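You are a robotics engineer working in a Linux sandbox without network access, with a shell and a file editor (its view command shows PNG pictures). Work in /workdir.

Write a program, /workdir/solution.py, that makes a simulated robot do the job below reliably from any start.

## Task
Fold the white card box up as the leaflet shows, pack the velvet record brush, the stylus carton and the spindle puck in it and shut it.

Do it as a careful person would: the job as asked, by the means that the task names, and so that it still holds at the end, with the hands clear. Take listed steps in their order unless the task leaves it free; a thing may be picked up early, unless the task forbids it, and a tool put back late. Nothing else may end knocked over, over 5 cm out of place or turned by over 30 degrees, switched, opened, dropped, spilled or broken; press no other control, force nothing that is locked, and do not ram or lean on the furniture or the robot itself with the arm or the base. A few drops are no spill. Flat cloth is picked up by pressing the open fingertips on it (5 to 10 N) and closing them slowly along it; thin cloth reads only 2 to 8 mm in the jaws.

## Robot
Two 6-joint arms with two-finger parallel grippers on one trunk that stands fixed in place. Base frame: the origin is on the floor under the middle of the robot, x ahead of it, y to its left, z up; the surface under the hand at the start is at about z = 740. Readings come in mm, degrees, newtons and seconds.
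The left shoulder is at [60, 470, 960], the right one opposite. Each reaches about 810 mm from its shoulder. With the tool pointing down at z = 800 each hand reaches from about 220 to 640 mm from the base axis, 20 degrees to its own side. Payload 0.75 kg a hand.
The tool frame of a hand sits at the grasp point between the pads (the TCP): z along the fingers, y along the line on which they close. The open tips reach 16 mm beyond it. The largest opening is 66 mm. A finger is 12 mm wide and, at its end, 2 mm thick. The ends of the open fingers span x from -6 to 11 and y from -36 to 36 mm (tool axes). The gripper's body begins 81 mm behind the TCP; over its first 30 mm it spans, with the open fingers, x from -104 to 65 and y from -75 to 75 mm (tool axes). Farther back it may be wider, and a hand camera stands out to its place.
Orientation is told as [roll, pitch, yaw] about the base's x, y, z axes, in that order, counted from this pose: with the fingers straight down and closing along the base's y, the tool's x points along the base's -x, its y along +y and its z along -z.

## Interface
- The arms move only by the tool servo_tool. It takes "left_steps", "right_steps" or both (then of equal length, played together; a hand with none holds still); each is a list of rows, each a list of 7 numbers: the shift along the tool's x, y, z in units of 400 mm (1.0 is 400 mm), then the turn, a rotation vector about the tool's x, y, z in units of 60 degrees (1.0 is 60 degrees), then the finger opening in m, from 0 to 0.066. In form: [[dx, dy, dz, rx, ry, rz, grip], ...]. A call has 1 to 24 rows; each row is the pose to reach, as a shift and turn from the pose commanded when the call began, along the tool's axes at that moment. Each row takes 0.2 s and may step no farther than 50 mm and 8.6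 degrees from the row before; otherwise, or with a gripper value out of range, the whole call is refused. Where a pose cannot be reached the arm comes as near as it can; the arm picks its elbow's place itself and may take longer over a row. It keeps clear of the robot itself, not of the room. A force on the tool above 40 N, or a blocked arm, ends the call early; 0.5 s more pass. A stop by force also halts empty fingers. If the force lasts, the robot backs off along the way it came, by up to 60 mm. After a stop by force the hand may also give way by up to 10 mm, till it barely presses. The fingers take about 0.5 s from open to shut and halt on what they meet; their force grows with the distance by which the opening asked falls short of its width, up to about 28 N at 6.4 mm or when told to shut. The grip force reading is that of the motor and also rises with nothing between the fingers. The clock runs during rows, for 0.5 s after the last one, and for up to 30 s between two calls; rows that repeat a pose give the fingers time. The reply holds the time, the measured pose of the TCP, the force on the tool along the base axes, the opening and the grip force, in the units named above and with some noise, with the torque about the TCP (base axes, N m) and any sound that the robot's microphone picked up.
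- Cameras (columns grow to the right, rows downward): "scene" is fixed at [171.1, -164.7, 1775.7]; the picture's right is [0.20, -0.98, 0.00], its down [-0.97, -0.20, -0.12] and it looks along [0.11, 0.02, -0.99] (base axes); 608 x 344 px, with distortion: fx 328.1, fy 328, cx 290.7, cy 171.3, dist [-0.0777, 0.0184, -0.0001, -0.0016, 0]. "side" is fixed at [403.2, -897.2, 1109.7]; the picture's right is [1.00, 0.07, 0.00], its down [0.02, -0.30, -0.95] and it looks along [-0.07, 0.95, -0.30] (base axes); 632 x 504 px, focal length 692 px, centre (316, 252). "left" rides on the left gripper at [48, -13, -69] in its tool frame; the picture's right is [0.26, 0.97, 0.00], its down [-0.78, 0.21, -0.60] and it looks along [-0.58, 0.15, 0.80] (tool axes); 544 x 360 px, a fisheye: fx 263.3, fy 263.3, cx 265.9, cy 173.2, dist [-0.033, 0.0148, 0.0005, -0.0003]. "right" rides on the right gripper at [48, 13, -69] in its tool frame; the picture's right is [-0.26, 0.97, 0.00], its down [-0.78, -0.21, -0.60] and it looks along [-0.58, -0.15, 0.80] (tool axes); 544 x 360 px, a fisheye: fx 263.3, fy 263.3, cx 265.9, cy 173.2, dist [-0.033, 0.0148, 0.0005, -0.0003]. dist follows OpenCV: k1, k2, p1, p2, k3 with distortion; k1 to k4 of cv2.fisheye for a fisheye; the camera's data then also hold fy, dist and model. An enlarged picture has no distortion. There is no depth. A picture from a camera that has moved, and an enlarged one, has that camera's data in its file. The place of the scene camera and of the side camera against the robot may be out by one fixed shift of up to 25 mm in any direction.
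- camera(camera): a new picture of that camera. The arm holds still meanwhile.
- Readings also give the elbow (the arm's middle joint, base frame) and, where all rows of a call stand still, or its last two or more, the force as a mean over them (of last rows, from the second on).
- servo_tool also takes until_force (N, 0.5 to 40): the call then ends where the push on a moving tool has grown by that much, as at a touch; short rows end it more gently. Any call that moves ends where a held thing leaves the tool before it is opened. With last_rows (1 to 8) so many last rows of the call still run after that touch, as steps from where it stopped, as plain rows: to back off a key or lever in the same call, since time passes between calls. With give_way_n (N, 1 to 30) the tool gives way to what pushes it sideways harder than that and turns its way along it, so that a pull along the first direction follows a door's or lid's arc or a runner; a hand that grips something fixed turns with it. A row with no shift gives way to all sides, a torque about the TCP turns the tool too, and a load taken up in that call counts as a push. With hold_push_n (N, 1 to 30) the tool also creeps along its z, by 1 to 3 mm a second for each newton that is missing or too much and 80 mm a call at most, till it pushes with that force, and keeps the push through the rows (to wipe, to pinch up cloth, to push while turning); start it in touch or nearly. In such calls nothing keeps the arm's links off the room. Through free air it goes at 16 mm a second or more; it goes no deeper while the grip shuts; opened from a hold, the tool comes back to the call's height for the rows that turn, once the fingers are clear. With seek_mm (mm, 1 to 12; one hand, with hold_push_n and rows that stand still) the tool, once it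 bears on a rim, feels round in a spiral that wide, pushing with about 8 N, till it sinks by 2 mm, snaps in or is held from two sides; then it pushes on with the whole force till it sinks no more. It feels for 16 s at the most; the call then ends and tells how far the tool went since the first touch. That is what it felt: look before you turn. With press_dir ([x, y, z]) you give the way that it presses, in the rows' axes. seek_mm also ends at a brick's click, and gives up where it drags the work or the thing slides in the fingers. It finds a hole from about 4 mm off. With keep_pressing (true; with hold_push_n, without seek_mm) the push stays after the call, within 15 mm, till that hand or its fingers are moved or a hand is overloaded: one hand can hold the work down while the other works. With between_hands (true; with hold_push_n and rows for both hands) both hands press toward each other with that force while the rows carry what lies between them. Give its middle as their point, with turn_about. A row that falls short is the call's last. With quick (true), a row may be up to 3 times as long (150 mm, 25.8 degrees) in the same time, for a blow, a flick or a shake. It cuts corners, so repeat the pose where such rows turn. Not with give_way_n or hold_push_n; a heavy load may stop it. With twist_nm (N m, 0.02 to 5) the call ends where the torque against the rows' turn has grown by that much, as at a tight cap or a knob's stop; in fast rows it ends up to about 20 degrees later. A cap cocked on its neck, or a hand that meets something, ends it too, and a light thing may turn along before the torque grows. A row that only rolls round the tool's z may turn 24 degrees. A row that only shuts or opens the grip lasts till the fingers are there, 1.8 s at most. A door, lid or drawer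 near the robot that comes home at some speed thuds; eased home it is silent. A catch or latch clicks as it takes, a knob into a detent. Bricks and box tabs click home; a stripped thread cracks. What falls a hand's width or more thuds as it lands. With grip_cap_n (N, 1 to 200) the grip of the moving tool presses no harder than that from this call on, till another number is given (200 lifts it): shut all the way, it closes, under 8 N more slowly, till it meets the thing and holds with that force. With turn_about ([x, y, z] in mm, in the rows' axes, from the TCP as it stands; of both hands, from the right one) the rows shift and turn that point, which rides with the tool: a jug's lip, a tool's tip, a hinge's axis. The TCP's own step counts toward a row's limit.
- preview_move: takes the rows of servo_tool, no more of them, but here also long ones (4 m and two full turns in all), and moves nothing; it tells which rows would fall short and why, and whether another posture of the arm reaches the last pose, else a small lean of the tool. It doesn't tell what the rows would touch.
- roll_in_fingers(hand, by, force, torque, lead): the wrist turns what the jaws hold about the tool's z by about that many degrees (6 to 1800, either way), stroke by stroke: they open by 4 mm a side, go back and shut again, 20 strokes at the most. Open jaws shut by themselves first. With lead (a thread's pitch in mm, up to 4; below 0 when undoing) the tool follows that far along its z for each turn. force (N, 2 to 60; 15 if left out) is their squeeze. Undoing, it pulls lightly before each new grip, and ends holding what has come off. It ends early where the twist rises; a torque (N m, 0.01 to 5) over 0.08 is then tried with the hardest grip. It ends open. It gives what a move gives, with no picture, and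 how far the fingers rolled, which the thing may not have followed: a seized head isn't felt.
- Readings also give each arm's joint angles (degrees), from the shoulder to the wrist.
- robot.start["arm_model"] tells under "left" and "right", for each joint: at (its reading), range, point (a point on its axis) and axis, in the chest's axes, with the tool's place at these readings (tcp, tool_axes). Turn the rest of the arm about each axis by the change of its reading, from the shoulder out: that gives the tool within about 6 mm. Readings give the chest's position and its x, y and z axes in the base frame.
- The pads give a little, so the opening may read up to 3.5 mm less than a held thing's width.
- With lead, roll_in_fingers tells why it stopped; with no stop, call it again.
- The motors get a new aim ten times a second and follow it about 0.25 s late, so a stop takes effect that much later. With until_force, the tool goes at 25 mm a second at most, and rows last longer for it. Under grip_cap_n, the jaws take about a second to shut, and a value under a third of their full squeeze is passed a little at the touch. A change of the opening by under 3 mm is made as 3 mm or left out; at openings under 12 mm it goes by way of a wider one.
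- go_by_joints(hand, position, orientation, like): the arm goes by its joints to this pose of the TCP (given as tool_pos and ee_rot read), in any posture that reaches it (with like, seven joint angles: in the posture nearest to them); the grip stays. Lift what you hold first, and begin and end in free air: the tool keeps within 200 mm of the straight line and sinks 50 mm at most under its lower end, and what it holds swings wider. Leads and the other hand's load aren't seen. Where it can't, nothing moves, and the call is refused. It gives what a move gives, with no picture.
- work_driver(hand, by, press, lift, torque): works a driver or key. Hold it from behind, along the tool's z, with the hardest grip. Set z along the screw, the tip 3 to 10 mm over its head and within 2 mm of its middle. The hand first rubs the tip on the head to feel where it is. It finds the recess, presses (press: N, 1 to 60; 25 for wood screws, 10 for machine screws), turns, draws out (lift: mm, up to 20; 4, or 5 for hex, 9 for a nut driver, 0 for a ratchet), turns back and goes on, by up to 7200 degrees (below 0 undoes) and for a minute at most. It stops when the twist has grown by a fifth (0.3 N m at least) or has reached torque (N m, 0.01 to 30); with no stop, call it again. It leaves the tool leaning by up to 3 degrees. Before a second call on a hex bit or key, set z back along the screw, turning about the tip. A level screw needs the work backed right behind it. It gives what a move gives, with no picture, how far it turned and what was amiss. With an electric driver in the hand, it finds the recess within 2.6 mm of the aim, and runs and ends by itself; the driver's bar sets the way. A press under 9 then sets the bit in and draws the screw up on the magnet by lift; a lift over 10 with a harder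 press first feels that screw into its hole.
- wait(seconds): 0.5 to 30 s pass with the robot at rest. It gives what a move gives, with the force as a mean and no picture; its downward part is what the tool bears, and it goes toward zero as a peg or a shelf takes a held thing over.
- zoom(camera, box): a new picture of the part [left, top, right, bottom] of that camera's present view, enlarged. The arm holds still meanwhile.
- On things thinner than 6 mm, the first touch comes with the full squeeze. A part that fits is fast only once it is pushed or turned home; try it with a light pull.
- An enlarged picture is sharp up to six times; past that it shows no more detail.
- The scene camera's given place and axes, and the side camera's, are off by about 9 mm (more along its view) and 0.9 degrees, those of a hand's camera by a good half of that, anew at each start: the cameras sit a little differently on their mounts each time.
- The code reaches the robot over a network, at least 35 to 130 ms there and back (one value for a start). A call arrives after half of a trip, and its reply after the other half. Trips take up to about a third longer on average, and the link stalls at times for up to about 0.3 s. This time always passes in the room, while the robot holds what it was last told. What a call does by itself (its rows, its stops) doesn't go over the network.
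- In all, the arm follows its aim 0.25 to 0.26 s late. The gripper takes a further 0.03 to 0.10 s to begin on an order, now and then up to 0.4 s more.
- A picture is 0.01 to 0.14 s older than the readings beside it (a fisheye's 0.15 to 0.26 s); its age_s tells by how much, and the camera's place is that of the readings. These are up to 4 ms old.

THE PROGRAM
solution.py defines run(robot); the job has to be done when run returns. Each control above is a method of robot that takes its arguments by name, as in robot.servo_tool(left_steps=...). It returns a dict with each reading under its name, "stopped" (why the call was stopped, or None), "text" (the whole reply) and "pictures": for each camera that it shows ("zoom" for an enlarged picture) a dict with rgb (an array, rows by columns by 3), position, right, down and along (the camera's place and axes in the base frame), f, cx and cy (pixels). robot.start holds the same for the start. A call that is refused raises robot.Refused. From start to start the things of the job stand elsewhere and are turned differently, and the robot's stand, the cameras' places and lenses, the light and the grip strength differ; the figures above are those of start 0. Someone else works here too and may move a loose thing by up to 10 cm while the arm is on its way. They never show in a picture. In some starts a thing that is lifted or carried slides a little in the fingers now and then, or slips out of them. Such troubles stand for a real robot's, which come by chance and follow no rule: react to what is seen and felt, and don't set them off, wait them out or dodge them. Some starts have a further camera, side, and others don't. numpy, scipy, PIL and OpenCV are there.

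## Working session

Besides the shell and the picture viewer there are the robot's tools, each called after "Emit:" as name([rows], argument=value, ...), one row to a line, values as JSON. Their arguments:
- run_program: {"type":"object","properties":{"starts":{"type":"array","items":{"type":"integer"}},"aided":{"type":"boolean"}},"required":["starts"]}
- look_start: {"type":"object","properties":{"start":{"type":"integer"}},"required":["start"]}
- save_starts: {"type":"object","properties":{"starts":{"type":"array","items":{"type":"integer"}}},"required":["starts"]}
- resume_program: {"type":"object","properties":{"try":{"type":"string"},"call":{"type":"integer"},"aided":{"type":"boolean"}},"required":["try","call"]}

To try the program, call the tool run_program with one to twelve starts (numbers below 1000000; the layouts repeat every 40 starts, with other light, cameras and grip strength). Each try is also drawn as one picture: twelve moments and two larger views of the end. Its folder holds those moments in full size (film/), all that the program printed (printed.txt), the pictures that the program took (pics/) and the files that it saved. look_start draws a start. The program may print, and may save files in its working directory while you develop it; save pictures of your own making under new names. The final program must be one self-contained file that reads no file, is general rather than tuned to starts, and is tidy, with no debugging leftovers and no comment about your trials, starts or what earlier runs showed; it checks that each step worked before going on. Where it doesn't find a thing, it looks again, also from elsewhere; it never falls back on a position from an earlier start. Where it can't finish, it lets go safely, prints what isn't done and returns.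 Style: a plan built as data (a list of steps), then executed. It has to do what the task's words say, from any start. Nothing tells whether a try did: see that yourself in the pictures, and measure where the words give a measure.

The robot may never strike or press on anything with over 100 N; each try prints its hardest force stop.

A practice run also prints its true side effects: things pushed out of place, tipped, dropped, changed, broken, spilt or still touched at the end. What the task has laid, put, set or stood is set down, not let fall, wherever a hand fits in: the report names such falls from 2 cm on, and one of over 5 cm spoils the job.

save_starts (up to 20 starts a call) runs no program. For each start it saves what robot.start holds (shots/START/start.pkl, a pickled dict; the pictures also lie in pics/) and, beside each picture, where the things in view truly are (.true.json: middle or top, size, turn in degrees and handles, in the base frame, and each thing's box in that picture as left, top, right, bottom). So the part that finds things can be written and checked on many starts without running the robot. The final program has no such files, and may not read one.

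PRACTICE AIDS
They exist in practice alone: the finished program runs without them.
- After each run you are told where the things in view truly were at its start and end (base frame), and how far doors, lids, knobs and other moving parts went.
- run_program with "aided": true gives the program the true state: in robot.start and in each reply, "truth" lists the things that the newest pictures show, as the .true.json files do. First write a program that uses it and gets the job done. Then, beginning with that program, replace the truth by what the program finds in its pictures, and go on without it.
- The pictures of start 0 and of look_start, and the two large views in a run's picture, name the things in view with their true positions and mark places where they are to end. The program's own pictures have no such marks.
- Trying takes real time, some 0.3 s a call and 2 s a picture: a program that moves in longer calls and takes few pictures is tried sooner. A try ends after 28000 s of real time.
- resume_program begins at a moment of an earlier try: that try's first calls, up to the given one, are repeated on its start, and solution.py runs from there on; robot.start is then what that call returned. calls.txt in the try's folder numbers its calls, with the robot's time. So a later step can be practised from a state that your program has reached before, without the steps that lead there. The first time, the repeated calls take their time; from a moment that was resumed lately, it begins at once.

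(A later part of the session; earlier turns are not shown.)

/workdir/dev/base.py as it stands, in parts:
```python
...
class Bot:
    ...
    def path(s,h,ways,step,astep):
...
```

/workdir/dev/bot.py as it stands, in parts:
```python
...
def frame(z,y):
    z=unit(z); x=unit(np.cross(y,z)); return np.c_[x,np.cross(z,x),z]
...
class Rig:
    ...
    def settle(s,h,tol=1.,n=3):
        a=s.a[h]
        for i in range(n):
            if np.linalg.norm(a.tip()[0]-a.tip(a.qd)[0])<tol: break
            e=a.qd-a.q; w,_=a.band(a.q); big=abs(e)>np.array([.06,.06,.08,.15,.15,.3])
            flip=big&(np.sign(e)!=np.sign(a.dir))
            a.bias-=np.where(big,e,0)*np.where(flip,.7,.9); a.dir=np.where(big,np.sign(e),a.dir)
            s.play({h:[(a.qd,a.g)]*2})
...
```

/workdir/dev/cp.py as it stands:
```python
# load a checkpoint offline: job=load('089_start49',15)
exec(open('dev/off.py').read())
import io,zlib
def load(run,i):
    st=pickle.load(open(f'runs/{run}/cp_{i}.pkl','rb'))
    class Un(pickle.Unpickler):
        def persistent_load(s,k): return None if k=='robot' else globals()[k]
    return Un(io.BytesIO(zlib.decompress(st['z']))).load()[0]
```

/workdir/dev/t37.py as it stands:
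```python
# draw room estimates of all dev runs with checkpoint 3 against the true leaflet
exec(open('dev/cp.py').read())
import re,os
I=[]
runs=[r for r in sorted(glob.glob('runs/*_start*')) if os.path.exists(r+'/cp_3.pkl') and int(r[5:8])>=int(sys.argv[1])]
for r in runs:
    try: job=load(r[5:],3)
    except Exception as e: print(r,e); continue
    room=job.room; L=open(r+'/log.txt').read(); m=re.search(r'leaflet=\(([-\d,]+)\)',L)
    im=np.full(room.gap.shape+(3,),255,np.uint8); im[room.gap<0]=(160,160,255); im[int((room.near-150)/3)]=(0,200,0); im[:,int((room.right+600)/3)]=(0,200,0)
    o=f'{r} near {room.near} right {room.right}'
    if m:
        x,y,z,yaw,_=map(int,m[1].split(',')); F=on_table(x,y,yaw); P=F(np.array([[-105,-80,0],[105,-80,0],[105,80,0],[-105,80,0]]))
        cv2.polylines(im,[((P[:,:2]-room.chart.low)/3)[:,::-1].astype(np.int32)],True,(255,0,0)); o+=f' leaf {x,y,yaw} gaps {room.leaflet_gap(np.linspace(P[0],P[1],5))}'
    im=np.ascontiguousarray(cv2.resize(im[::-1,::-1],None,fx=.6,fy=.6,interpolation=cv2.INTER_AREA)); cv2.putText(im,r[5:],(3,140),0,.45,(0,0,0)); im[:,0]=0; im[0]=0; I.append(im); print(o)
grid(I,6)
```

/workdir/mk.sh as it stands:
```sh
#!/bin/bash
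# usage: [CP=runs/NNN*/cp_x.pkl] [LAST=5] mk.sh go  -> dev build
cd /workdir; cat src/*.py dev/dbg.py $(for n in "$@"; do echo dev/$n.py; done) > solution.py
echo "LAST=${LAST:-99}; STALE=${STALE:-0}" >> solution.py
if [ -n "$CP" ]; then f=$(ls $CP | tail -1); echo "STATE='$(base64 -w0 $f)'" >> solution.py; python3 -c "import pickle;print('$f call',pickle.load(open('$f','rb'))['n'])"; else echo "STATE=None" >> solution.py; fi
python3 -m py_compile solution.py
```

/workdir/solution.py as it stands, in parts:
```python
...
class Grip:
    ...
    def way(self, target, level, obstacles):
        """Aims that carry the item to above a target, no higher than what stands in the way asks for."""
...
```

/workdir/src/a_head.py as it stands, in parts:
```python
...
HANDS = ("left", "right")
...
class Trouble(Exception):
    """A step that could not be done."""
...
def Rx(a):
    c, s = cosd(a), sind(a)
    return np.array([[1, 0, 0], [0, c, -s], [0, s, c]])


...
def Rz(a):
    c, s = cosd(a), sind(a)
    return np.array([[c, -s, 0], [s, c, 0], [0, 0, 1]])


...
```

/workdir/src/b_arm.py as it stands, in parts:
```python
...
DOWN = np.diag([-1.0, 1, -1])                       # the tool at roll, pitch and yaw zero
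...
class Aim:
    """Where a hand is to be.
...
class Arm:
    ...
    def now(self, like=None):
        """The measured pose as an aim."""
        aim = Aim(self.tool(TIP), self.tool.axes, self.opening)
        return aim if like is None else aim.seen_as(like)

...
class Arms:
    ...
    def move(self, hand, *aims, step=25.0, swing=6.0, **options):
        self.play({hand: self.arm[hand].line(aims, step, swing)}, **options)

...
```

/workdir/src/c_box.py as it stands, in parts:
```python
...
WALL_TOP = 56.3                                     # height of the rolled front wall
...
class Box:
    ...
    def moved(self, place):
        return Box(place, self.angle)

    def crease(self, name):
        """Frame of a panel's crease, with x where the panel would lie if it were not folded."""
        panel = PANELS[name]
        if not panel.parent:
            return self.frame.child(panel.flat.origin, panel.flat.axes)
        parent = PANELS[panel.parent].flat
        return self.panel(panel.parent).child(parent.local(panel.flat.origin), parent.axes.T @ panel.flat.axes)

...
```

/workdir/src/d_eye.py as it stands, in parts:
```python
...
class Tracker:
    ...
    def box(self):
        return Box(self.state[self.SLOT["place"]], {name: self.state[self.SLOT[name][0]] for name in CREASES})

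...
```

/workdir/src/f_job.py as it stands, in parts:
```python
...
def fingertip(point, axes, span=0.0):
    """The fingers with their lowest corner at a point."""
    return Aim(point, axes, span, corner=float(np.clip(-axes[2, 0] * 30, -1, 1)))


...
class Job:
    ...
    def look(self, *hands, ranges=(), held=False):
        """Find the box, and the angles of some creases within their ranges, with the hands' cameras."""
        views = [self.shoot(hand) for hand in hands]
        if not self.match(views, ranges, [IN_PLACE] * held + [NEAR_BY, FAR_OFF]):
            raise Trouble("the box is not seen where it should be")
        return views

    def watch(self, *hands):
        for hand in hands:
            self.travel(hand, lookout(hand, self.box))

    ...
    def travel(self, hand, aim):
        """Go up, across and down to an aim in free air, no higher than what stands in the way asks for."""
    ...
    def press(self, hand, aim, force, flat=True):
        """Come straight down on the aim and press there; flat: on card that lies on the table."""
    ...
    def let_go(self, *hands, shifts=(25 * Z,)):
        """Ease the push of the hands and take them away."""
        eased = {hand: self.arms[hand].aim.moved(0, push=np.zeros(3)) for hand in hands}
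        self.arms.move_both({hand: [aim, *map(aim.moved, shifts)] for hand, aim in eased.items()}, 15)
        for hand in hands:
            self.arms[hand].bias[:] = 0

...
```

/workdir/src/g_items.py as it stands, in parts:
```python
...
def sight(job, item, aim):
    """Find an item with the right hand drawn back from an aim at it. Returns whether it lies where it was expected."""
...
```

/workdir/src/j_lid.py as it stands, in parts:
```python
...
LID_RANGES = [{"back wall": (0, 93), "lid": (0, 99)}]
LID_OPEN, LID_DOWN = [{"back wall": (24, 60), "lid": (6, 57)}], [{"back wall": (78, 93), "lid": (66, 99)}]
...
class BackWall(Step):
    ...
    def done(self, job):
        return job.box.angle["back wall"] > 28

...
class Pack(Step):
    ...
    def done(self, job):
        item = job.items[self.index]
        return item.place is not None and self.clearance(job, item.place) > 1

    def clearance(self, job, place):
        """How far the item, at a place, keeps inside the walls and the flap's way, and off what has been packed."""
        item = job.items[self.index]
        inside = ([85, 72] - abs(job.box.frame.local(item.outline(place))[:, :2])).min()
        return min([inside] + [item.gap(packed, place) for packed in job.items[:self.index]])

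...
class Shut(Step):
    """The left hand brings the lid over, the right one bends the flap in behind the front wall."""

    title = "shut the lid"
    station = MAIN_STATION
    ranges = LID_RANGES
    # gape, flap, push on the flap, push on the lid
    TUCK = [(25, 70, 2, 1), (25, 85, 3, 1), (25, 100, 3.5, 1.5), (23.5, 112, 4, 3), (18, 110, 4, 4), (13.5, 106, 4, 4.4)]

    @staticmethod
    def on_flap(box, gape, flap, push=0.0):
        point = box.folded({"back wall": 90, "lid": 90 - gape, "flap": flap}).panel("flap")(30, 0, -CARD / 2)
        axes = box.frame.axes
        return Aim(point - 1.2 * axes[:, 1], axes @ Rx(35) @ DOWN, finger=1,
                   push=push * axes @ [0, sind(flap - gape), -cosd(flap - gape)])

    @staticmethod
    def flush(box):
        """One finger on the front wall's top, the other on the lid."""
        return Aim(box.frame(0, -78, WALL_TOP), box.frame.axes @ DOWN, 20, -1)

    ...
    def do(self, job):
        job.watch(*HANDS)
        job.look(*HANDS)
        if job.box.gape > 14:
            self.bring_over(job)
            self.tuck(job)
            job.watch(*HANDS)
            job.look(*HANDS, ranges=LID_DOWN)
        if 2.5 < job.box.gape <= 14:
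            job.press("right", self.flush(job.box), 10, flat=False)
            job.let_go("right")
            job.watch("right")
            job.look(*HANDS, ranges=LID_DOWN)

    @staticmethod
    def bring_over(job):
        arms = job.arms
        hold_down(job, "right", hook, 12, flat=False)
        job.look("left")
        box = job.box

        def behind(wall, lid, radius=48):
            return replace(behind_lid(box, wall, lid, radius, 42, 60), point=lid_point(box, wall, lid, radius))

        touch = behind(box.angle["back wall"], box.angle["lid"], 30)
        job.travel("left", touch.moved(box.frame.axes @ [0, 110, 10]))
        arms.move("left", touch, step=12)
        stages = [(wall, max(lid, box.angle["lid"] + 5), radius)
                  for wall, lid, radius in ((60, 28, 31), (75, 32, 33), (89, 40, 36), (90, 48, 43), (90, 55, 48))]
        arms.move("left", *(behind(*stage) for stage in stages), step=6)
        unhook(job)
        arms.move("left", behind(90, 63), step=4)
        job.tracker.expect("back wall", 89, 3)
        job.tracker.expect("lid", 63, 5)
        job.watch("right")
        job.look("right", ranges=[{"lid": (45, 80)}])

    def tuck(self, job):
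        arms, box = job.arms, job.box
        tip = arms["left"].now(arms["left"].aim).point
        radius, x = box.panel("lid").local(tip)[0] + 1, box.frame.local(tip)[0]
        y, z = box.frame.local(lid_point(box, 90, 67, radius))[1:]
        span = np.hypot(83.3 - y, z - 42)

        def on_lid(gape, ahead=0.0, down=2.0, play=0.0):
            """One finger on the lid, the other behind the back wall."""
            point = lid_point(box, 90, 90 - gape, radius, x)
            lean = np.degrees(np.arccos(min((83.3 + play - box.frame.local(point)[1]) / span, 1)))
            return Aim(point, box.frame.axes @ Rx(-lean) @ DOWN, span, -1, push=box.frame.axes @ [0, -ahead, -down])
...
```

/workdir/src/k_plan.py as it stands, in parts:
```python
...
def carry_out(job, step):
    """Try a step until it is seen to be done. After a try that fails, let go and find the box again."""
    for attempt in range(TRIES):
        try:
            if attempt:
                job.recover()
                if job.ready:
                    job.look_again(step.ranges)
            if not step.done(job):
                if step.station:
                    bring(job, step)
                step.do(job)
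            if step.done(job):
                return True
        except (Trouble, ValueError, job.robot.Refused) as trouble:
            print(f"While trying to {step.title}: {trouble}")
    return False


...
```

```bash
cd /workdir && tail -12 runs/105_start39/log.txt | cut -c1-220; sed -n 140,395p src/b_arm.py; for f in runs/09[3-9]*/log.txt runs/10*/log.txt; do awk '/#### 19/,0' $f | grep -E 'tuck:[0-9]+<do' | tail -3 | head -1 | cut -c1-90| sed 's/.*<do:[0-9]* l//' | tr '\n' ' '; awk '/#### 19/,0' $f | grep -E 'press:[0-9]+<do' | sed 's/.*<do:[0-9]* r//' | cut -c1-60 | tr '\n' ' ';  grep -o "'BW': [0-9.]*, 'LID': [0-9.]*" $f | tail -1 | tr '\n' ' '; echo; done | grep . | awk 'NR%2==0' | head -30
```

```text
  796 travel:1257<watch:1207 l [-31.9 307.9 244.9] e [ 0.2 -1.  -0.1] F [11 -4  2] o65.9/0.0 
  798 travel:1257<watch:1207 r [  -6.5 -270.3  150.3] e [-0.5  0.2  0.3] F [-7 -5  0] o65.9/0.0 
* 800 look:1201<look_again:1213 l+r ok 334/337 at [438.3 -20.9  -2.6] d[-2.7  7.1  0.4] RBE=93(-4~5.5) LBE=92(-3~5.8) WT=87(+3~0.2) IW=93(-3~0.2) BW=86(+1~1.0) LID=84(-1~1.1) RW=95(-3~4.2) LW=97(-3~4.1) FL=61(+31~3.6)
  801 travel:1257<watch:1207 l [-41.1 308.6 244.5] e [ 1.1  0.2 -0.5] F [-10   5  -5] o65.9/0.0 
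  802 travel:1257<watch:1207 r [ -16.9 -270.4  151.3] e [-0.7  0.6  1.3] F [10  5 -1] o65.9/0.2 
* 804 look:1201<do:2306 l+r ok 374/378 at [438.5 -20.3  -2.6] d[-2.5  7.7  0.4] RBE=93(-4~5.7) LBE=92(-3~5.9) WT=87(+3~0.2) IW=93(-3~0.2) RW=96(-4~4.1) LW=97(-3~4.1) FL=62(+31~3.8)
  806 travel:1257<press:1280 r [  2.3 -74.5  79. ] e [ 2.3  3.5 16.7] F [ 2  2 23] o18.7/0.0 box=(443,-26,741,-4,0) brush=(427,-6,753,-3,0) carton=(411,-51,752,-94,0) puck=(510,-5,752,-47,1)
  807 settle:488<press:1281 r [  2.4 -74.7  78.8] e [ 2.4  3.3 16.5] F [-13 -13  26] o19.1/0.1 
!! stopped stopped in row 2 (right hand): the force on the tool passed its limit at 40 N (the readings are from after the stop); the commanded pose is now the measured one
  808 settle:488<press:1281 r [  2.1 -65.3  79.6] e [0. 0. 0.] F [-1 -2  5] o19.5/0.2 
While trying to shut the lid: stopped in row 2 (right hand): the force on the tool passed its limit at 40 N (the readings are from after the stop); the commanded pose is now the measured one
#### FAILED 19
        return self.span if self.grip is None else self.grip

    @property
    def hull(self):
        """The outermost points of the hand."""
        tips = [TIP + [0, side * (self.span / 2 + 1.3), 0] for side in (1, -1)]
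        return self.tool(np.vstack([tips, HAND_BODY]))

    def gap(self, points):
        """How far the nearest of some points lies outside the hand."""
        x, y, z = self.tool.local(points).T
        y, back = abs(y), TIP[2] - z
        fingers = [-back, back - 98, self.span / 2 - y, 0.9 * (y - self.span / 2 - 1.3 - 0.45 * back),
                   x - np.minimum(8.5 + 0.31 * back, 28), np.maximum(-1.5 - 0.58 * back, -38) - x]
        rail = [98 - back, y - 75, abs(x) - 30]
        block = [98 - back, y - 45, x - 65, -125 - x]
        camera = [72 - back, y - 35, abs(x - 50) - 22]
        return min(np.max(part, axis=0).min(initial=999) for part in (fingers, rail, block, camera))

    def moved(self, shift, **changes):
        return replace(self, point=self.point + shift, **changes)

    def seen_as(self, other):
        """The same pose, told by the point of the hand that the other aim uses."""
        same = replace(self, finger=other.finger, corner=other.corner)
        return replace(same, point=self.tool(same.offset))

    def toward(self, other, t):
        start = self.seen_as(other)

        def mix(a, b):
            return np.asarray(a) * (1 - t) + np.asarray(b) * t

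        return replace(other, point=mix(start.point, other.point), span=mix(self.span, other.span),
                       axes=self.axes @ turn(turn_of(self.axes.T @ other.axes) * t),
                       grip=mix(self.opening, other.opening), push=mix(self.push, other.push))


class Arm:
    """One arm: its readings, its calibration and what it was last told."""

    def __init__(self, hand, reply):
        self.hand = hand
        self.offsets = np.zeros(6)      # true joint angles less the readings
        self.mount = np.zeros(6)        # shift and turn of the hand's camera from its nominal place
        self.slack = Slack()
        self.bias = np.zeros(6)         # what the slack misses at this place
        self.way = np.zeros(6)          # the way each joint last moved
        self.lead = np.zeros(6)         # how far the command runs ahead to exert a push
        self.adrift = True              # whether the commanded pose is known only roughly
        self.read(reply)
        self.aim, self.goal, self.sent = self.now(), self.q, self.q

    def read(self, reply):
        hand = self.hand
        coarse = np.array(reply[hand + "_joint angles"], float)[[0, 1, 3, 4, 5, 6]]
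        R = Rotation.from_euler("xyz", reply[hand + "_ee_rot"], degrees=True).as_matrix() @ DOWN
        fine = inverse(hand, np.array(reply[hand + "_tool_pos"], float), R, coarse[4] < 0)
        self.q = coarse if fine is None or abs(fine - coarse).max() > 2 else fine
        self.force = np.array(reply[hand + "_wrist_force"], float)
        self.opening = reply[hand + "_opening"]
        self.squeeze = reply[hand + "_finger_force"]

    def halted(self):
        """Take it that the robot has told the arm to stay where it is."""
        weight = own_weight(self.hand, self.q)
        self.sent, self.adrift = self.q + 0.7 * self.slack(np.zeros(6), weight, weight), True

    def rebase(self):
        """Take the measured pose as the aim."""
        self.goal = self.q.copy()
        self.lead, self.way, self.bias = np.zeros((3, 6))
        self.aim = replace(self.now(), grip=self.aim.opening)

    @property
    def tool(self):
        return forward(self.hand, self.q + self.offsets)

    def now(self, like=None):
        """The measured pose as an aim."""
        aim = Aim(self.tool(TIP), self.tool.axes, self.opening)
        return aim if like is None else aim.seen_as(like)

    def bodies(self):
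        """The corners of convex bodies that enclose the upper arm, the forearm and the hand."""
        cube = 45 * np.array(list(product((-1, 1), repeat=3)))
        shoulder, elbow, wrist = (joint + cube for joint in chain(self.hand, self.q + self.offsets)[2][1:4])
        return [np.vstack(ends) for ends in ((shoulder, elbow), (elbow, wrist), (wrist, self.now().hull))]

    def solve(self, aim):
        """Joint readings at which the hand is at the aim, or None."""
        q = inverse(self.hand, aim.tool.origin, aim.axes)
        if q is None:
            return None
        q = q - self.offsets
        return q if ((q > JOINT_RANGE[:, 0] + 4) & (q < JOINT_RANGE[:, 1] - 4)).all() else None

    def command(self, q, aim):
        """Joint angles to ask for so that the soft joints come to rest at q and exert the aim's push."""
        effort = joint_torques(self.hand, q + self.offsets, aim.point, np.asarray(aim.push))
        lead, weight = effort / STIFFNESS, own_weight(self.hand, q)
        self.way = np.clip(self.way + (q + lead - self.goal - self.lead) / 0.12, -1, 1)
        self.goal, self.lead, self.aim = q, lead, aim
        return q + lead + self.slack(self.way, weight, weight - effort) - self.bias

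    def adopt(self):
        """Take the place where the hand has come to rest as its aim, and leave the command as it is."""
        self.aim = replace(self.now(self.aim), span=self.aim.span, grip=self.aim.grip, push=self.aim.push)
        self.bias += self.q - self.goal
        self.goal = self.q.copy()

    def line(self, aims, step, swing, start=None):
        """Straight stretches through the aims, as (joint angles, aim) for each row."""
        path, last = [], start or self.aim
        for aim in aims:
            n = max(np.linalg.norm(aim.point - last.seen_as(aim).point) / step,
                    np.linalg.norm(turn_of(last.axes.T @ aim.axes)) / swing,
                    np.linalg.norm(np.subtract(aim.push, last.push)) / 6, abs(aim.span - last.span) / 14, 1)
            n = int(np.ceil(n - 1e-6))
            path += [last.toward(aim, i / n) for i in range(1, n)] + [aim]
            last = aim
        path = [(self.solve(aim), aim) for aim in path]
        if any(q is None for q, _ in path):
            raise Trouble(f"the {self.hand} hand does not reach {aims[-1].point.round()}")
        return path

    def sweep(self, start, aim):
        """Like line(), but straight in the joints' angles."""
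        first, last = self.solve(start), self.solve(aim)
        if first is None or last is None:
            raise Trouble(f"the {self.hand} hand does not reach {aim.point.round()}")
        n = int(np.ceil(max(abs(last - first) @ [1 / 4.5, 1 / 4.5, 1 / 7.5, 1 / 14, 1 / 14, 1 / 14], 1)))
        return [(first + (last - first) * i / n, aim) for i in range(1, n + 1)]

    def lifted(self, aim, height):
        """The aim raised to at least this height, and drawn in as far as the arm's reach asks."""
        aim = aim.moved(Z * max(height - aim.point[2], 0), push=np.zeros(3))
        shifts = np.arange(150)[:, None] * unit(SHOULDER[self.hand] - aim.wrist)
        return aim.moved(shifts[np.argmax(reach_to_spare(self.hand, aim.wrist + shifts) > -2)])

    def rows(self, path):
        """Commanded joint angles and openings for a path, in steps that a row may take."""
        out, last = [], self.sent
        for q, aim in path:
            q = self.command(q, aim)
            a, b = forward(self.hand, last), forward(self.hand, q)
            n = int(max(np.linalg.norm(b.origin - a.origin) / 42,
                        np.linalg.norm(turn_of(a.axes.T @ b.axes)) / 7.5)) + 1
            out += [(last + (q - last) * i / n, aim.opening) for i in range(1, n + 1)]
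            last = q
        return out

    def steps(self, rows):
        """Rows as servo_tool takes them: shifts and turns from the pose last commanded."""
        start, steps = forward(self.hand, self.sent), []
        for self.sent, opening in rows:
            tool = forward(self.hand, self.sent)
            steps.append([*start.local(tool.origin) / 400, *turn_of(start.axes.T @ tool.axes) / 60,
                          np.clip(opening, 0, WIDE) / 1000])
        return np.array(steps).tolist()


class Arms:
    """Moves the two arms along aims."""

    def __init__(self, robot):
        self.robot = robot
        self.arm = {hand: Arm(hand, robot.start) for hand in HANDS}
        self.heard = ""

    def __getitem__(self, hand):
        return self.arm[hand]

    def take(self, reply):
        self.heard += str(reply.get("heard", ""))
        for arm in self.arm.values():
            arm.read(reply)

    def wait(self, seconds):
        self.take(self.robot.wait(seconds=seconds))

    def anchor(self, hand):
        """Command an absolute pose close by, from which the relative rows can be reckoned."""
        arm = self.arm[hand]
        tool = forward(hand, arm.q)
        position = tool.origin + 4 * unit(SHOULDER[hand] - tool.origin)
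        angles = Rotation.from_matrix(tool.axes @ DOWN).as_euler("xyz", degrees=True)
        self.take(self.robot.go_by_joints(hand=hand, position=position.tolist(), orientation=angles.tolist()))
        arm.rebase()
        arm.sent = inverse(hand, position, tool.axes, arm.q[4] < 0)
        arm.adrift = False

    def play(self, paths, rest=1, carrying=False, **options):
        """Run the hands' paths, stretched to the same length, and rest for some rows at their ends.

        The robot halts both hands when card slips from between the fingers; unless they carry something, they go on.
        """
        count = max(map(len, paths.values()))
        rows = {hand: self.arm[hand].rows([path[i * len(path) // count] for i in range(count)] + path[-1:] * rest)
                for hand, path in paths.items()}
        count, first, halts = max(map(len, rows.values())), 0, 0
        while first < count:
            last = min(first + 24, count)
            steps = {hand + "_steps": self.arm[hand].steps([own[min(i, len(own) - 1)] for i in range(first, last)])
                     for hand, own in rows.items()}
            reply = self.robot.servo_tool(**steps, **options)
            self.take(reply)
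            fault = reply["stopped"] or next((key for key in reply if "out of reach" in key), None)
            if not fault:
                first, options = last, {}
                continue
            slip = re.search(r"row (\d+).*left the tool", fault)
            halts += 1
            for hand, arm in self.arm.items():
                if any(arm.aim.push):
                    rows.setdefault(hand, [(arm.sent, arm.aim.opening)])
                arm.halted()
            if carrying or not slip or halts > 3:
                for arm in self.arm.values():
                    arm.rebase()
                raise Trouble(fault)
            first, options = max(first + int(slip[1]) - 2, 0), {}

    def move(self, hand, *aims, step=25.0, swing=6.0, **options):
        self.play({hand: self.arm[hand].line(aims, step, swing)}, **options)

    def move_both(self, aims, step, **options):
        """Straight moves of the hands, each through its own aims, that begin and end together."""
        self.play({hand: self.arm[hand].line(own, step, 3.0) for hand, own in aims.items()}, **options)

    def stay(self, hand, rows=2, **options):
        arm = self.arm[hand]
        self.play({hand: [(arm.goal, arm.aim)]}, rows - 1, **options)

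    def fly(self, hand, path):
        """A long move through free air, from which the joints' slack is learnt."""
        arm = self.arm[hand]
        arm.bias[:] = 0
        before = path[-2][0] if len(path) > 1 else arm.goal
        self.play({hand: path}, 2)
        if not arm.adrift:
            moving = np.flatnonzero(abs(arm.goal - before) > 0.12)
            arm.slack.learn(moving, arm.way, own_weight(hand, arm.q), arm.sent - arm.q)

    def settle(self, hand):
        """Nudge the joints if the hand has come to rest well off its aim."""
        arm = self.arm[hand]
        for _ in range(2):
            if np.linalg.norm((arm.tool(TIP) - arm.aim.tool(TIP)) * [1, 1, 0.7]) < 2.5:
                return
            error = arm.goal - arm.q
            off = abs(error) > [0.06, 0.06, 0.08, 0.15, 0.15, 0.3]
            arm.bias -= np.where(off, error, 0) * np.where(np.sign(error) != np.sign(arm.way), 0.5, 0.8)
            arm.way = np.where(off, np.sign(error), arm.way)
            self.stay(hand)

 [ 0.1 35.1 58.3] e [-2.   1.  -2.8] F [-8  8  4] o54.8/1.1 LID=8  [ -0.6 -77.4  56.4] e [-0.6  0.6  0.1] F [ 1  2 13] o20.4/0 
 [-0.7 37.7 57.3] e [-1.4  1.2 -3.5] F [-8  9  4] o53.3/0.4 LID=9  [  1.  -78.8  56.2] e [ 1.  -0.8 -0.1] F [ 4  5 15] o20.4/0 
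 [-1.2 39.  56.6] e [-1.8  1.9 -4.3] F [-7  9  5] o52.8/0.2 LID=9 
 [-1.6 33.4 58.5] e [-1.9  0.1 -2.7] F [-7  8  4] o57.0/0.4 LID=8  [ -0.5 -79.4  56.2] e [-0.5 -1.4 -0.1] F [-3 -4 12] o20.8/0 
 [-1.8 39.3 57.3] e [-1.9  2.2 -3.5] F [-7  7  4] o51.7/0.3 LID=9  [  0.5 -79.9  55.8] e [ 0.5 -1.9 -0.5] F [ -7 -10  12] o20. 
 [-1.6 37.8 57.1] e [-2.3  1.6 -3.8] F [-8  7  5] o53.4/1.0 LW=91 
 [-1.2 39.2 57.3] e [-2.1  2.2 -3.5] F [-7  6  4] o52.7/0.9 LID=9  [  0.8 -79.1  56.4] e [ 0.8 -1.1  0.1] F [-3 -6 11] o19.7/0 
 [-2.  37.  57.5] e [-1.9 -0.  -3.3] F [-4  4  4] o53.3/0.7 LID=9 
 [ 0.7 36.  56.1] e [-2.   1.7 -5. ] F [-10  10   5] o54.8/0.4 LI 
 [-2.6 37.3 57.7] e [-2.4  1.7 -3.2] F [-7  8  5] o54.2/1.1 LID=8  [ -0.1 -78.5  56.1] e [-0.1 -0.5 -0.2] F [ 3  3 12] o19.6/0 
 [ 1.6 38.  58.7] e [-0.8  1.4 -2.1] F [-9  9  4] o54.1/0.9 LID=8  [ -2.2 -78.8  56.1] e [-2.2 -0.8 -0.2] F [-2 -2 13] o20.1/0 
 [-0.9 36.5 55.7] e [-2.3  0.9 -5.3] F [-6  7  4] o54.2/0.3 LBE=9 
 [-2.3 37.  56.9] e [-1.7  0.4 -4. ] F [-8  8  4] o53.8/0.4 LID=9 
 [-2.1 39.5 56.1] e [-2.1  2.4 -4.7] F [-6  7  4] o52.9/0.6 LID=9 
 [-1.4 37.7 57.9] e [-1.9  1.4 -3. ] F [-8  9  5] o53.7/0.8 LID=9  [  1.1 -78.5  56.1] e [ 1.1 -0.5 -0.2] F [-4 -6 10] o19.7/0 
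 [-2.  36.2 59.8] e [-1.4 -0.5 -1. ] F [-5  5  4] o54.1/1.4   [ -0.3 -78.9  56.3] e [-0.3 -0.9  0. ] F [ -9 -10  11] o20. 'BW': 87.6, 'LID': 92.4 
 [-1.3 36.5 60.4] e [-1.9  0.5 -0.5] F [-4  5  6] o54.2/0.9 LID=8  [  0.6 -78.5  56.1] e [ 0.6 -0.5 -0.2] F [ 4  3 14] o20.1/0 'BW': 87.6, 'LID': 92.3 
 [-0.7 36.3 57.3] e [-1.2  0.3 -3.7] F [-7  7  4] o54.4/1.0 LID=9 
 [-2.7 37.4 57.2] e [-1.6  1.2 -3.7] F [-8  8  4] o54.2/0.5 LID=9 
 [-0.7 34.2 57.5] e [-2.3  0.2 -3.6] F [-7  8  4] o57.4/0.5 BW=87 
 [-3.  36.3 57.6] e [-2.5  0.8 -3.4] F [-6  5  4] o55.3/1.0 LID=9  [  0.1 -78.2  56.1] e [ 0.1 -0.2 -0.2] F [ 1  0 14] o19.8/0 
 [ 1.  36.4 58.6] e [-0.6  0.3 -2.3] F [-9  7  5] o54.3/0.7 LID=9  [  0.2 -77.7  55.4] e [ 0.2  0.3 -0.9] F [ 0  1 12] o20.2/0 
```

```bash
cd /workdir && grep -n -A12 '^def hold_down' src/i_fold.py && python3 - <<'E'
import sys; sys.path.insert(0,'dev'); from sub import sub
sub('src/j_lid.py','''        if 2.5 < job.box.gape <= 14:
            job.press("right", self.flush(job.box), 10, flat=False)
            job.let_go("right")
            job.watch("right")
            job.look(*HANDS, ranges=LID_DOWN)
''','''        if 2.5 < job.box.gape <= 14:
            proud = self.press_home(job)
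            job.watch("right")
            job.look(*HANDS, ranges=LID_DOWN)
            if proud > 8 and not self.done(job):
                self.prise_open(job)
                self.repack(job)

    def press_home(self, job):
        """Press the lid down as far as it goes easily. Returns by how much it then stands proud of the front wall."""
        arms, aim = job.arms, self.flush(job.box)
        proud = max(job.box.crease("flap").origin[2] - aim.point[2], 1)
        job.travel("right", aim.moved((proud + 8) * Z))
        arms.settle("right")
        for height in np.arange(0, proud, 5)[::-1]:
            arms.move("right", aim.moved(height * Z, push=-(5 if height else 10) * Z), step=2, rest=2)
            proud = arms["right"].now(aim).point[2] - aim.point[2]
            if proud > height + 3:
                break
        job.let_go("right")
        return proud

    def prise_open(self, job):
        """One finger holds the front wall down while the other, opening, carries the flap up and out."""
        axes = job.box.frame.axes
        first, *rest = (Aim(job.box.frame(0, -75, WALL_TOP), axes @ Rx(lean) @ DOWN, span, -1) for span, lean in self.PRISE)
        job.travel("right", first.moved(axes @ [0, -25, 6]))
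        job.arms.move("right", first.moved(3 * Z), *(aim.moved(0, push=-4 * Z) for aim in (first, *rest)), step=4, swing=1.5)
        job.let_go("right", shifts=(axes @ [0, 0, 12], axes @ [0, -70, 20]))
        job.watch("right")
        job.look(*HANDS, ranges=LID_RANGES)
        if job.box.gape < 60:
            raise Trouble("the lid neither shuts nor opens again")

    @staticmethod
    def repack(job):
        """See where the things in the box lie now, and put back what has got into the lid's way."""
        for item in job.items:
            sight(job, item, fingertip(item.top, job.box.frame.axes @ Rx(15) @ Rz(90) @ DOWN))
        for step in map(Pack, range(len(job.items))):
            carry_out(job, step)
''')
sub('src/j_lid.py','''(13.5, 106, 4, 4.4)]
''','''(13.5, 106, 4, 4.4)]
    PRISE = [(0, 48), (14, 52), (28, 62), (48, 68)]     # span and lean of the fingers
''')
sub('src/j_lid.py','''([85, 72] -''','''([80, 70] -''')
sub('src/j_lid.py','''keeps inside the walls and the flap's way, and off''','''keeps out of the way of the wings and the flap, and off''')
sub('src/k_plan.py','''                if step.station:
''','''                if step.station and job.box.gape > 60:
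''')
E
STALE=728 CP='runs/105_start39/cp_18.pkl' ./mk.sh go; grep -n -E '^ *72[6-9]' runs/105_start39/calls.txt | cut -c1-100
```

```text
175:def hold_down(job, hand, where, force=16.0, flat=True):
176-    """Keep the box still with a fingertip at the aim that where(box) gives."""
177-    job.approach(hand, where(job.box), other(hand), height=120)
178-    job.press(hand, where(job.box), force, flat)
179-
180-
181-@dataclass
182-class Ear(Step):
183-    """Turn an ear in while the other hand holds the card down: first swept round, then squeezed against its side."""
184-    name: str
185-    rest: float                     # the least angle at which it is to rest
186-    bend: float
187-    station = MAIN_STATION
runs/105_start39/cp_18.pkl call 690
726:726 1652.2 s servo_tool
727:727 1652.3 s camera
728:728 1652.4 s camera
729:729 1661.1 s servo_tool
```

Emit:
resume_program(try="105_start39", call=728, aided=true)

```text
start 39: the program ran to its end; ended at 1905 s after 87 calls; force stops 0; side effects: none; picture: runs/109_start39/film.png
truly, at the start (base frame, mm): white card box middle [406.0, 267.0, 741.0], turned -21.0 degrees; velvet record brush middle [525.0, -131.0, 750.0], turned 180.0 degrees; white card box inside top [407.0, 268.0, 743.0], turned -21.0 degrees; stylus carton middle [455.0, 16.0, 749.0], turned -39.0 degrees; spindle puck middle [331.0, -8.0, 748.0], turned -3.0 degrees; white card box right side middle [512.0, 226.0, 741.0], turned to -0.0 degrees (shut 90.0, open 0.0); white card box front wall middle [367.0, 166.0, 741.0], turned to -0.0 degrees (shut 90.0, open 0.0); white card box back wall middle [445.0, 368.0, 741.0], turned to -0.0 degrees (shut 90.0, open 0.0); white card box wall top middle [356.0, 138.0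, 741.0], turned to -0.0 degrees (shut 90.0, open 0.0); white card box left side middle [301.0, 307.0, 741.0], turned to -0.0 degrees (shut 90.0, open 0.0); white card box right front ear middle [473.0, 125.0, 741.0], turned to -0.0 degrees (shut 90.0, open 0.0); white card box right back ear middle [551.0, 326.0, 741.0], turned to 0.0 degrees (shut 90.0, open 0.0); white card box inner wall middle [346.0, 110.0, 741.0], turned to -0.0 degrees (shut 90.0, open 0.0); white card box left front ear middle [262.0, 207.0, 741.0], turned to -0.0 degrees (shut 90.0, open 0.0); white card box left back ear middle [340.0, 408.0, 741.0], turned to 0.0 degrees (shut 90.0, open 0.0); white card box lid middle [483.0, 464.0, 741.0], turned to 0.0 degrees (shut 90.0, open 0.0)
truly, at the end (base frame, mm): white card box middle [416.0, -20.0, 741.0], turned -3.0 degrees; velvet record brush middle [401.0, -2.0, 753.0], turned -3.0 degrees; white card box inside top [416.0, -18.0, 743.0], turned -3.0 degrees; stylus carton middle [385.0, -48.0, 752.0], turned -93.0 degrees; spindle puck middle [454.0, -45.0, 751.0], turned -47.0 degrees; patching spool middle [396.0, -740.0, 767.0], turned -90.0 degrees; white card box wall top middle [411.0, -98.0, 795.0], turned to 90.3 degrees (shut 90.0, open 0.0); white card box left front ear middle [354.0, -95.0, 768.0], turned to 89.6 degrees (shut 90.0, open 0.0); white card box front wall middle [411.0, -102.0, 768.0], turned to 89.5 degrees (shut 90.0, open 0.0); white card box inner wall middle [411.0, -95.0, 768.0], turned to 89.0 degrees (shut 90.0, open 0.0); white card box lid flap middle [411.0, -90.0, 768.0], turned to 85.8 degrees (shut 90.0, open 0.0); notions tin middle [526.0, -720.0, 757.0], turned -90.0 degrees; white card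 box left back ear middle [363.0, 62.0, 768.0], turned to 89.5 degrees (shut 90.0, open 0.0); white card box right front ear middle [468.0, -102.0, 768.0], turned to 89.6 degrees (shut 90.0, open 0.0); white card box back wall middle [421.0, 63.0, 768.0], turned to 87.7 degrees (shut 90.0, open 0.0)
truly, parts that move: white card box right side turns from 90 (shut) to 0 (open) degrees: -0 at the start, -0 to 156 on the way, 90 at the end; white card box front wall turns from 90 (shut) to 0 (open) degrees: -0 at the start, -0.1 to 90.5 on the way, 89.5 at the end; white card box back wall turns from 90 (shut) to 0 (open) degrees: -0 at the start, -0.3 to 90.5 on the way, 87.7 at the end; white card box wall top turns from 90 (shut) to 0 (open) degrees: -0 at the start, -0.1 to 97.5 on the way, 90.3 at the end; white card box left side turns from 90 (shut) to 0 (open) degrees: -0 at the start, -0 to 157.4 on the way, 90 at the end; white card box right front ear turns from 90 (shut) to 0 (open) degrees: -0 at the start, -64.8 to 160.5 on the way, 89.6 at the end; white card box right back ear turns from 90 (shut) to 0 (open) degrees: 0 at the start, -64.8 to 168.2 on the way, 89.5 at the end; white card box inner wall turns from 90 (shut) to 0 (open) degrees: -0 at the start, -0 to 110.1 on the way, 89 at the end
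```

```bash
cd /workdir && grep -v 'watch:' runs/109_start39/log.txt | sed 's/ WT=87[^ ]* IW=93[^ ]*//' | cut -c1-210 | head -50; tail -5 runs/109_start39/log.txt | cut -c1-400
```

```text
* 734 look:1220<look_again:1232 l+r ok 354/364 at [413.8  -9.9  -2.3] d[-2.2  7.1  0.7] BW=84(-42~1.0) LID=85(-2~0.9) FL=57(+36~2.1)
#### 19 shut the lid call 734 t=1656.8
* 738 look:1220<do:2326 l+r ok 354/362 at [413.7 -10.   -2.3] d[-2.3  7.   0.7] BW=85(-42~0.9) LID=85(-2~0.8) FL=57(+35~2.6)
  740 travel:1276<press_home:2344 r [  0.4 -77.   89.4] e [ 0.4  1.  -0.1] F [3 2 4] o19.9/0.1 
  741 press_home:2347<do:2333 r [ -0.3 -77.8  80.1] e [-0.3  0.2 -1.2] F [ 5  3 11] o19.9/0.1 
  742 press_home:2347<do:2333 r [ -0.2 -77.2  79.5] e [-0.2  0.8  3.2] F [ 6  5 15] o19.1/0.1 
  743 let_go:1312<press_home:2351 r [ -1.  -77.8 100.3] e [-1.   0.2 -1. ] F [-1 -1 -6] o19.9/0.1 
* 747 look:1220<do:2335 l+r ok 354/362 at [413.9  -9.9  -2.3] d[-2.1  7.1  0.7] BW=84(-42~1.0) LID=85(-2~0.9) FL=57(+35~3.0)
  748 travel:1276<prise_open:2358 r [   0.2 -100.3   62.8] e [ 0.2 -0.3  0.5] F [2 0 4] o0.0/25.9 
  749 prise_open:2359<do:2337 r [  0.3 -75.   58.5] e [0.3 0.  2.2] F [1 1 9] o47.6/0.1 BW=47.6 RBE=89.2 LBE=89.1
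  750 let_go:1312<prise_open:2360 r [   0.9 -145.5   77.1] e [ 0.9 -0.5  0.8] F [ 8  4 -8] o48.4/0.1 FL=61.6 LID=47.6
* 753 look:1220<prise_open:2362 l+r ok 324/353 at [414.2  -9.3  -2.2] d[-2.8  6.7  0.8] RBE=92(-3~5.5) LBE=92(-3~5.5) BW=46(+2~1.1) LID=49(-1~1.2)
  754 travel:1276<hover:1285 r [-17.4  -7.  100.8] e [0.4 0.6 1.9] F [2 3 4] o65.9/0.1 
+ 755 sight:1466<repack:2370 r brush (array([397.6,   8.4, 178.3]), np.float64(3.0), array([-4.4,  7.4,  1.3]))
  756 travel:1276<hover:1285 r [-28.8 -55.2  97.8] e [ 0.2 -0.4  0.8] F [10 10 -3] o65.9/0.0 
+ 757 sight:1466<repack:2370 r carton (array([383.3, -34.7, -91.8]), np.float64(3.0), array([-2.7,  9.3,  1.2]))
  758 travel:1276<hover:1285 r [ 28.8 -60.2  97.4] e [ 0.  -1.   1.4] F [-11 -10   0] o65.9/0.1 
+ 759 sight:1466<repack:2370 r puck not seen
+ 759 sight:1466<repack:2370 r puck (array([479.6,  13.7,   0. ]), np.float64(3.0), array([-4.4,  8.7, 47. ]))
* 762 look:1220<do:2281 l+r ok 320/354 at [414.3  -9.3  -2.1] d[-2.7  6.7  0.9] RBE=92(-3~5.7) LBE=92(-3~5.7)
  764 travel:1276<hover:1285 r [66.3 -7.9 94.8] e [-0.7  0.6  1.7] F [-11  -9   1] o65.9/0.0 
+ 765 sight:1466<drag:1596 r puck (array([477.1,  12.2,   0. ]), np.float64(3.0), array([-6.9,  7.2, 47. ]))
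  766 travel:1276<press:1299 r [61.2 23.1 24.8] e [-0.9 -0.7 -1.2] F [-9 -9  3] o0.0/25.1 
  767 press:1301<drag:1597 r [61.1 23.4 20.3] e [-0.9 -0.4  0.3] F [ 1  1 11] o0.0/25.9 
  768 drag:1599<do:2289 r [ 33.1 -27.5  20.5] e [1.3 1.4 0.2] F [10 12  7] o0.0/25.8 puck=(455,-41,751,-47,0)
  769 let_go:1312<drag:1600 r [ 33.5 -29.1  45.8] e [ 1.8 -0.1  0.5] F [ 0  0 -6] o0.0/25.6 
  770 travel:1276<hover:1285 r [ 38.1 -61.4  93.5] e [ 0.5 -0.5  0.4] F [10  9 -4] o65.9/0.0 
+ 771 sight:1466<drag:1602 r puck (array([451.4, -34.5,   0. ]), np.float64(3.0), array([-3.6,  6.5, 47. ]))
  772 withdraw:1328<recover:1332 r [ 31.8 -92.2 100. ] e [ 0.5 -1.5 -0. ] F [-1 -1 -6] o65.9/0.1 
* 775 look:1220<look_again:1232 l+r ok 322/352 at [414.2  -9.7  -2.2] d[-2.8  6.3  0.8] RBE=93(-3~5.9) LBE=92(-3~5.9) BW=45(+2~1.1) LID=49(-1~1.2)
* 777 look:1220<do:2326 l+r ok 322/354 at [414.3  -9.4  -2.1] d[-2.7  6.6  0.9] RBE=93(-3~6.1) LBE=93(-3~6.1) BW=46(+2~1.0)
  778 travel:1276<hover:1285 r [ -0.5 -81.3 119.7] e [-0.5 -0.7 -0.3] F [ 1 -1  4] o65.9/0.0 
* 780 look:1220<approach:1292 r+l ok 269/314 at [414.7  -8.5  -2. ] d[-2.3  7.5  1. ]
  781 travel:1276<press:1299 r [ -0.  -76.1  62.7] e [-0.  -0.1  0.4] F [-2  0  3] o13.7/0.1 
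  782 press:1301<hold_down:1958 r [ -0.5 -75.9  55.3] e [-0.5  0.1 -1. ] F [ 5  3 10] o14.8/3.6 
* 783 look:1220<bring_over:2378 l ok 183/208 at [414.6  -8.5  -2. ] d[-2.4  7.5  1. ]
  784 travel:1276<bring_over:2385 l [  0.8 228.2  79.7] e [ 0.8 -0.3 -0.1] F [4 0 3] o60.1/0.3 
  785 bring_over:2386<do:2328 l [  0.1 119.4  70.7] e [0.1 0.8 1. ] F [-9  5  4] o60.1/0.1 
  786 bring_over:2389<do:2328 l [ 2.4 45.3 82.6] e [ 2.4  1.  -0.6] F [-10   7   3] o60.1/0.0 box=(416,-17,743,-3,1) brush=(401,0,755,-3,1) puck=(454,-42,753,-47,1) LID=59.7 BW=87.9
  787 unhook:2188<bring_over:2390 r [  0.4 -75.   58.5] e [0.7 0.9 3.2] F [ 7  5 -7] o28.1/0.1 box=(416,-18,741,-3,0) brush=(401,-1,753,-3,0) puck=(454,-43,751,-47,0) LID=61.2 BW=85.5
  788 let_go:1312<unhook:2189 r [  -0.4 -130.5   75.5] e [-0.1  0.4  0.3] F [ 8  4 -6] o28.1/0.0 
  789 bring_over:2391<do:2328 l [ 1.6 41.4 79.1] e [1.6 0.7 1.4] F [-8  8  4] o60.1/0.1 LID=66.8
* 791 look:1220<bring_over:2395 r ok 138/138 at [414.5 -11.7  -2.6] d[-1.5  7.3  0.4] LID=65(+2~1.7)
  792 tuck:2410<do:2329 l [ 0.9 41.5 74.2] e [-0.6  1.8 -2.1] F [-10   8   3] o53.8/0.0 LID=71.8 BW=87.3
* 793 look:1220<tuck:2411 r ok 147/152 at [414.3 -12.1  -2.6] d[-1.7  6.9  0.4] LID=72(+0~1.3)
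  794 travel:1276<tuck:2415 r [  -0.4 -112.5   94.8] e [-0.4 -0.6 -1.2] F [3 1 4] o0.0/24.5 
  795 tuck:2417<do:2329 r [ -0.6 -87.5  90.3] e [-0.6 -0.6 -0.7] F [-7 -8  2] o0.0/24.7 
  796 tuck:2419<do:2329 l [ 0.1 37.8 76.1] e [-1.4 -1.9 -0.1] F [ 3 -1 -3] o54.2/0.1 box=(416,-22,741,-3,0) brush=(401,-4,753,-3,0) carton=(385,-50,752,-93,0) puck=(454,-47,751,-47,0) LID=70.6
  796 tuck:2419<do:2329 r [ -1.8 -82.1  97.4] e [-1.8 -0.5 -2.1] F [-2 -1 -6] o0.0/24.7 
  797 tuck:2419<do:2329 l [ 0.3 38.4 75.7] e [-1.3 -1.3 -0.6] F [ 0  2 -4] o54.2/0.9 FL=74.4 LID=73.0 BW=85.5
  809 travel:1276<watch:1226 r [   6.7 -270.3  150.6] e [-1.1 -0.3  0.6] F [ 0  0 -7] o65.9/0.1 
* 811 look:1220<do:2331 l+r ok 361/366 at [413.4 -12.6  -2.5] d[-2.6  7.4  0.5] WT=87(+3~0.2) IW=93(-4~0.2) BW=90(-2~1.1) LID=91(+3~1.2) FL=63(+23~2.1)
  812 travel:1276<go_home:1281 l [-101.5  439.4  249.8] e [ 1.2  0.9 -0.2] F [6 0 1] o65.9/0.1 
  813 travel:1276<go_home:1281 r [ -64.8 -421.8  250.2] e [ 0.2 -1.2  0.2] F [8 3 1] o65.9/0.1 
#### ALL DONE  {'box': (416, -20, 741, -3, 0), 'brush': (401, -2, 753, -3, 0), 'carton': (385, -48, 752, -93, 0), 'puck': (454, -45, 751, -47, 0), 'WT': 90.3, 'FL': 85.8, 'FW': 89.5, 'IW': 89.0, 'RFE': 89.6, 'LFE': 89.6, 'LID': 94.0, 'RW': 92.3, 'LW': 93.3, 'RS': 90.0, 'LS': 90.0, 'BW': 87.7, 'RBE': 89.5, 'LBE': 89.5, 'spool': (396, -740, 767, -90, 0), 'tin': (526, -720, 757, -90, 0), 'leaflet': (
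```

View /workdir/runs/109_start39/film.png

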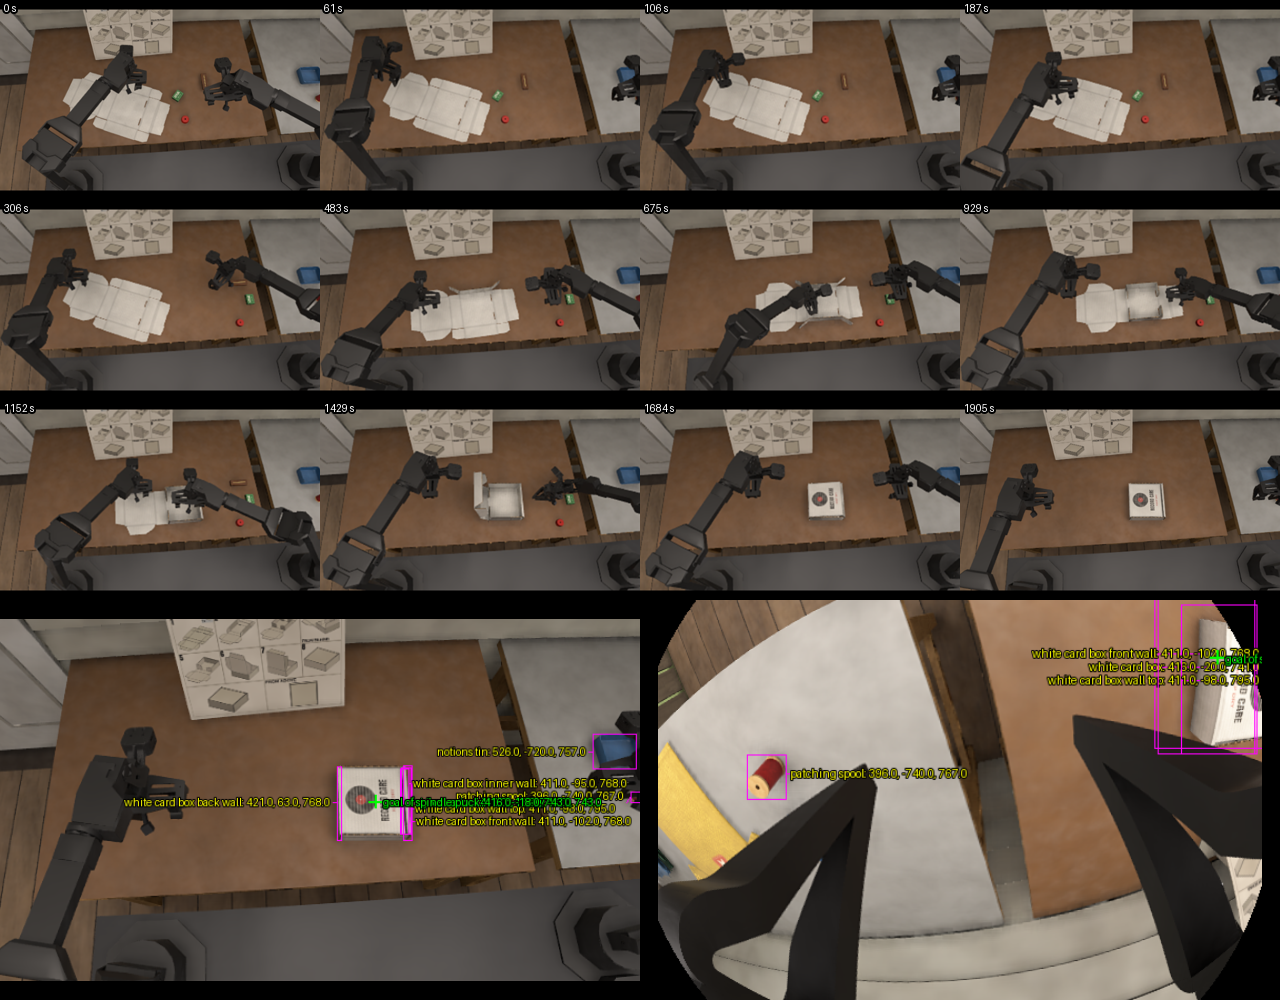

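```bash
cd /workdir; LAST=0 ./mk.sh go
```

```text
(no output)
```

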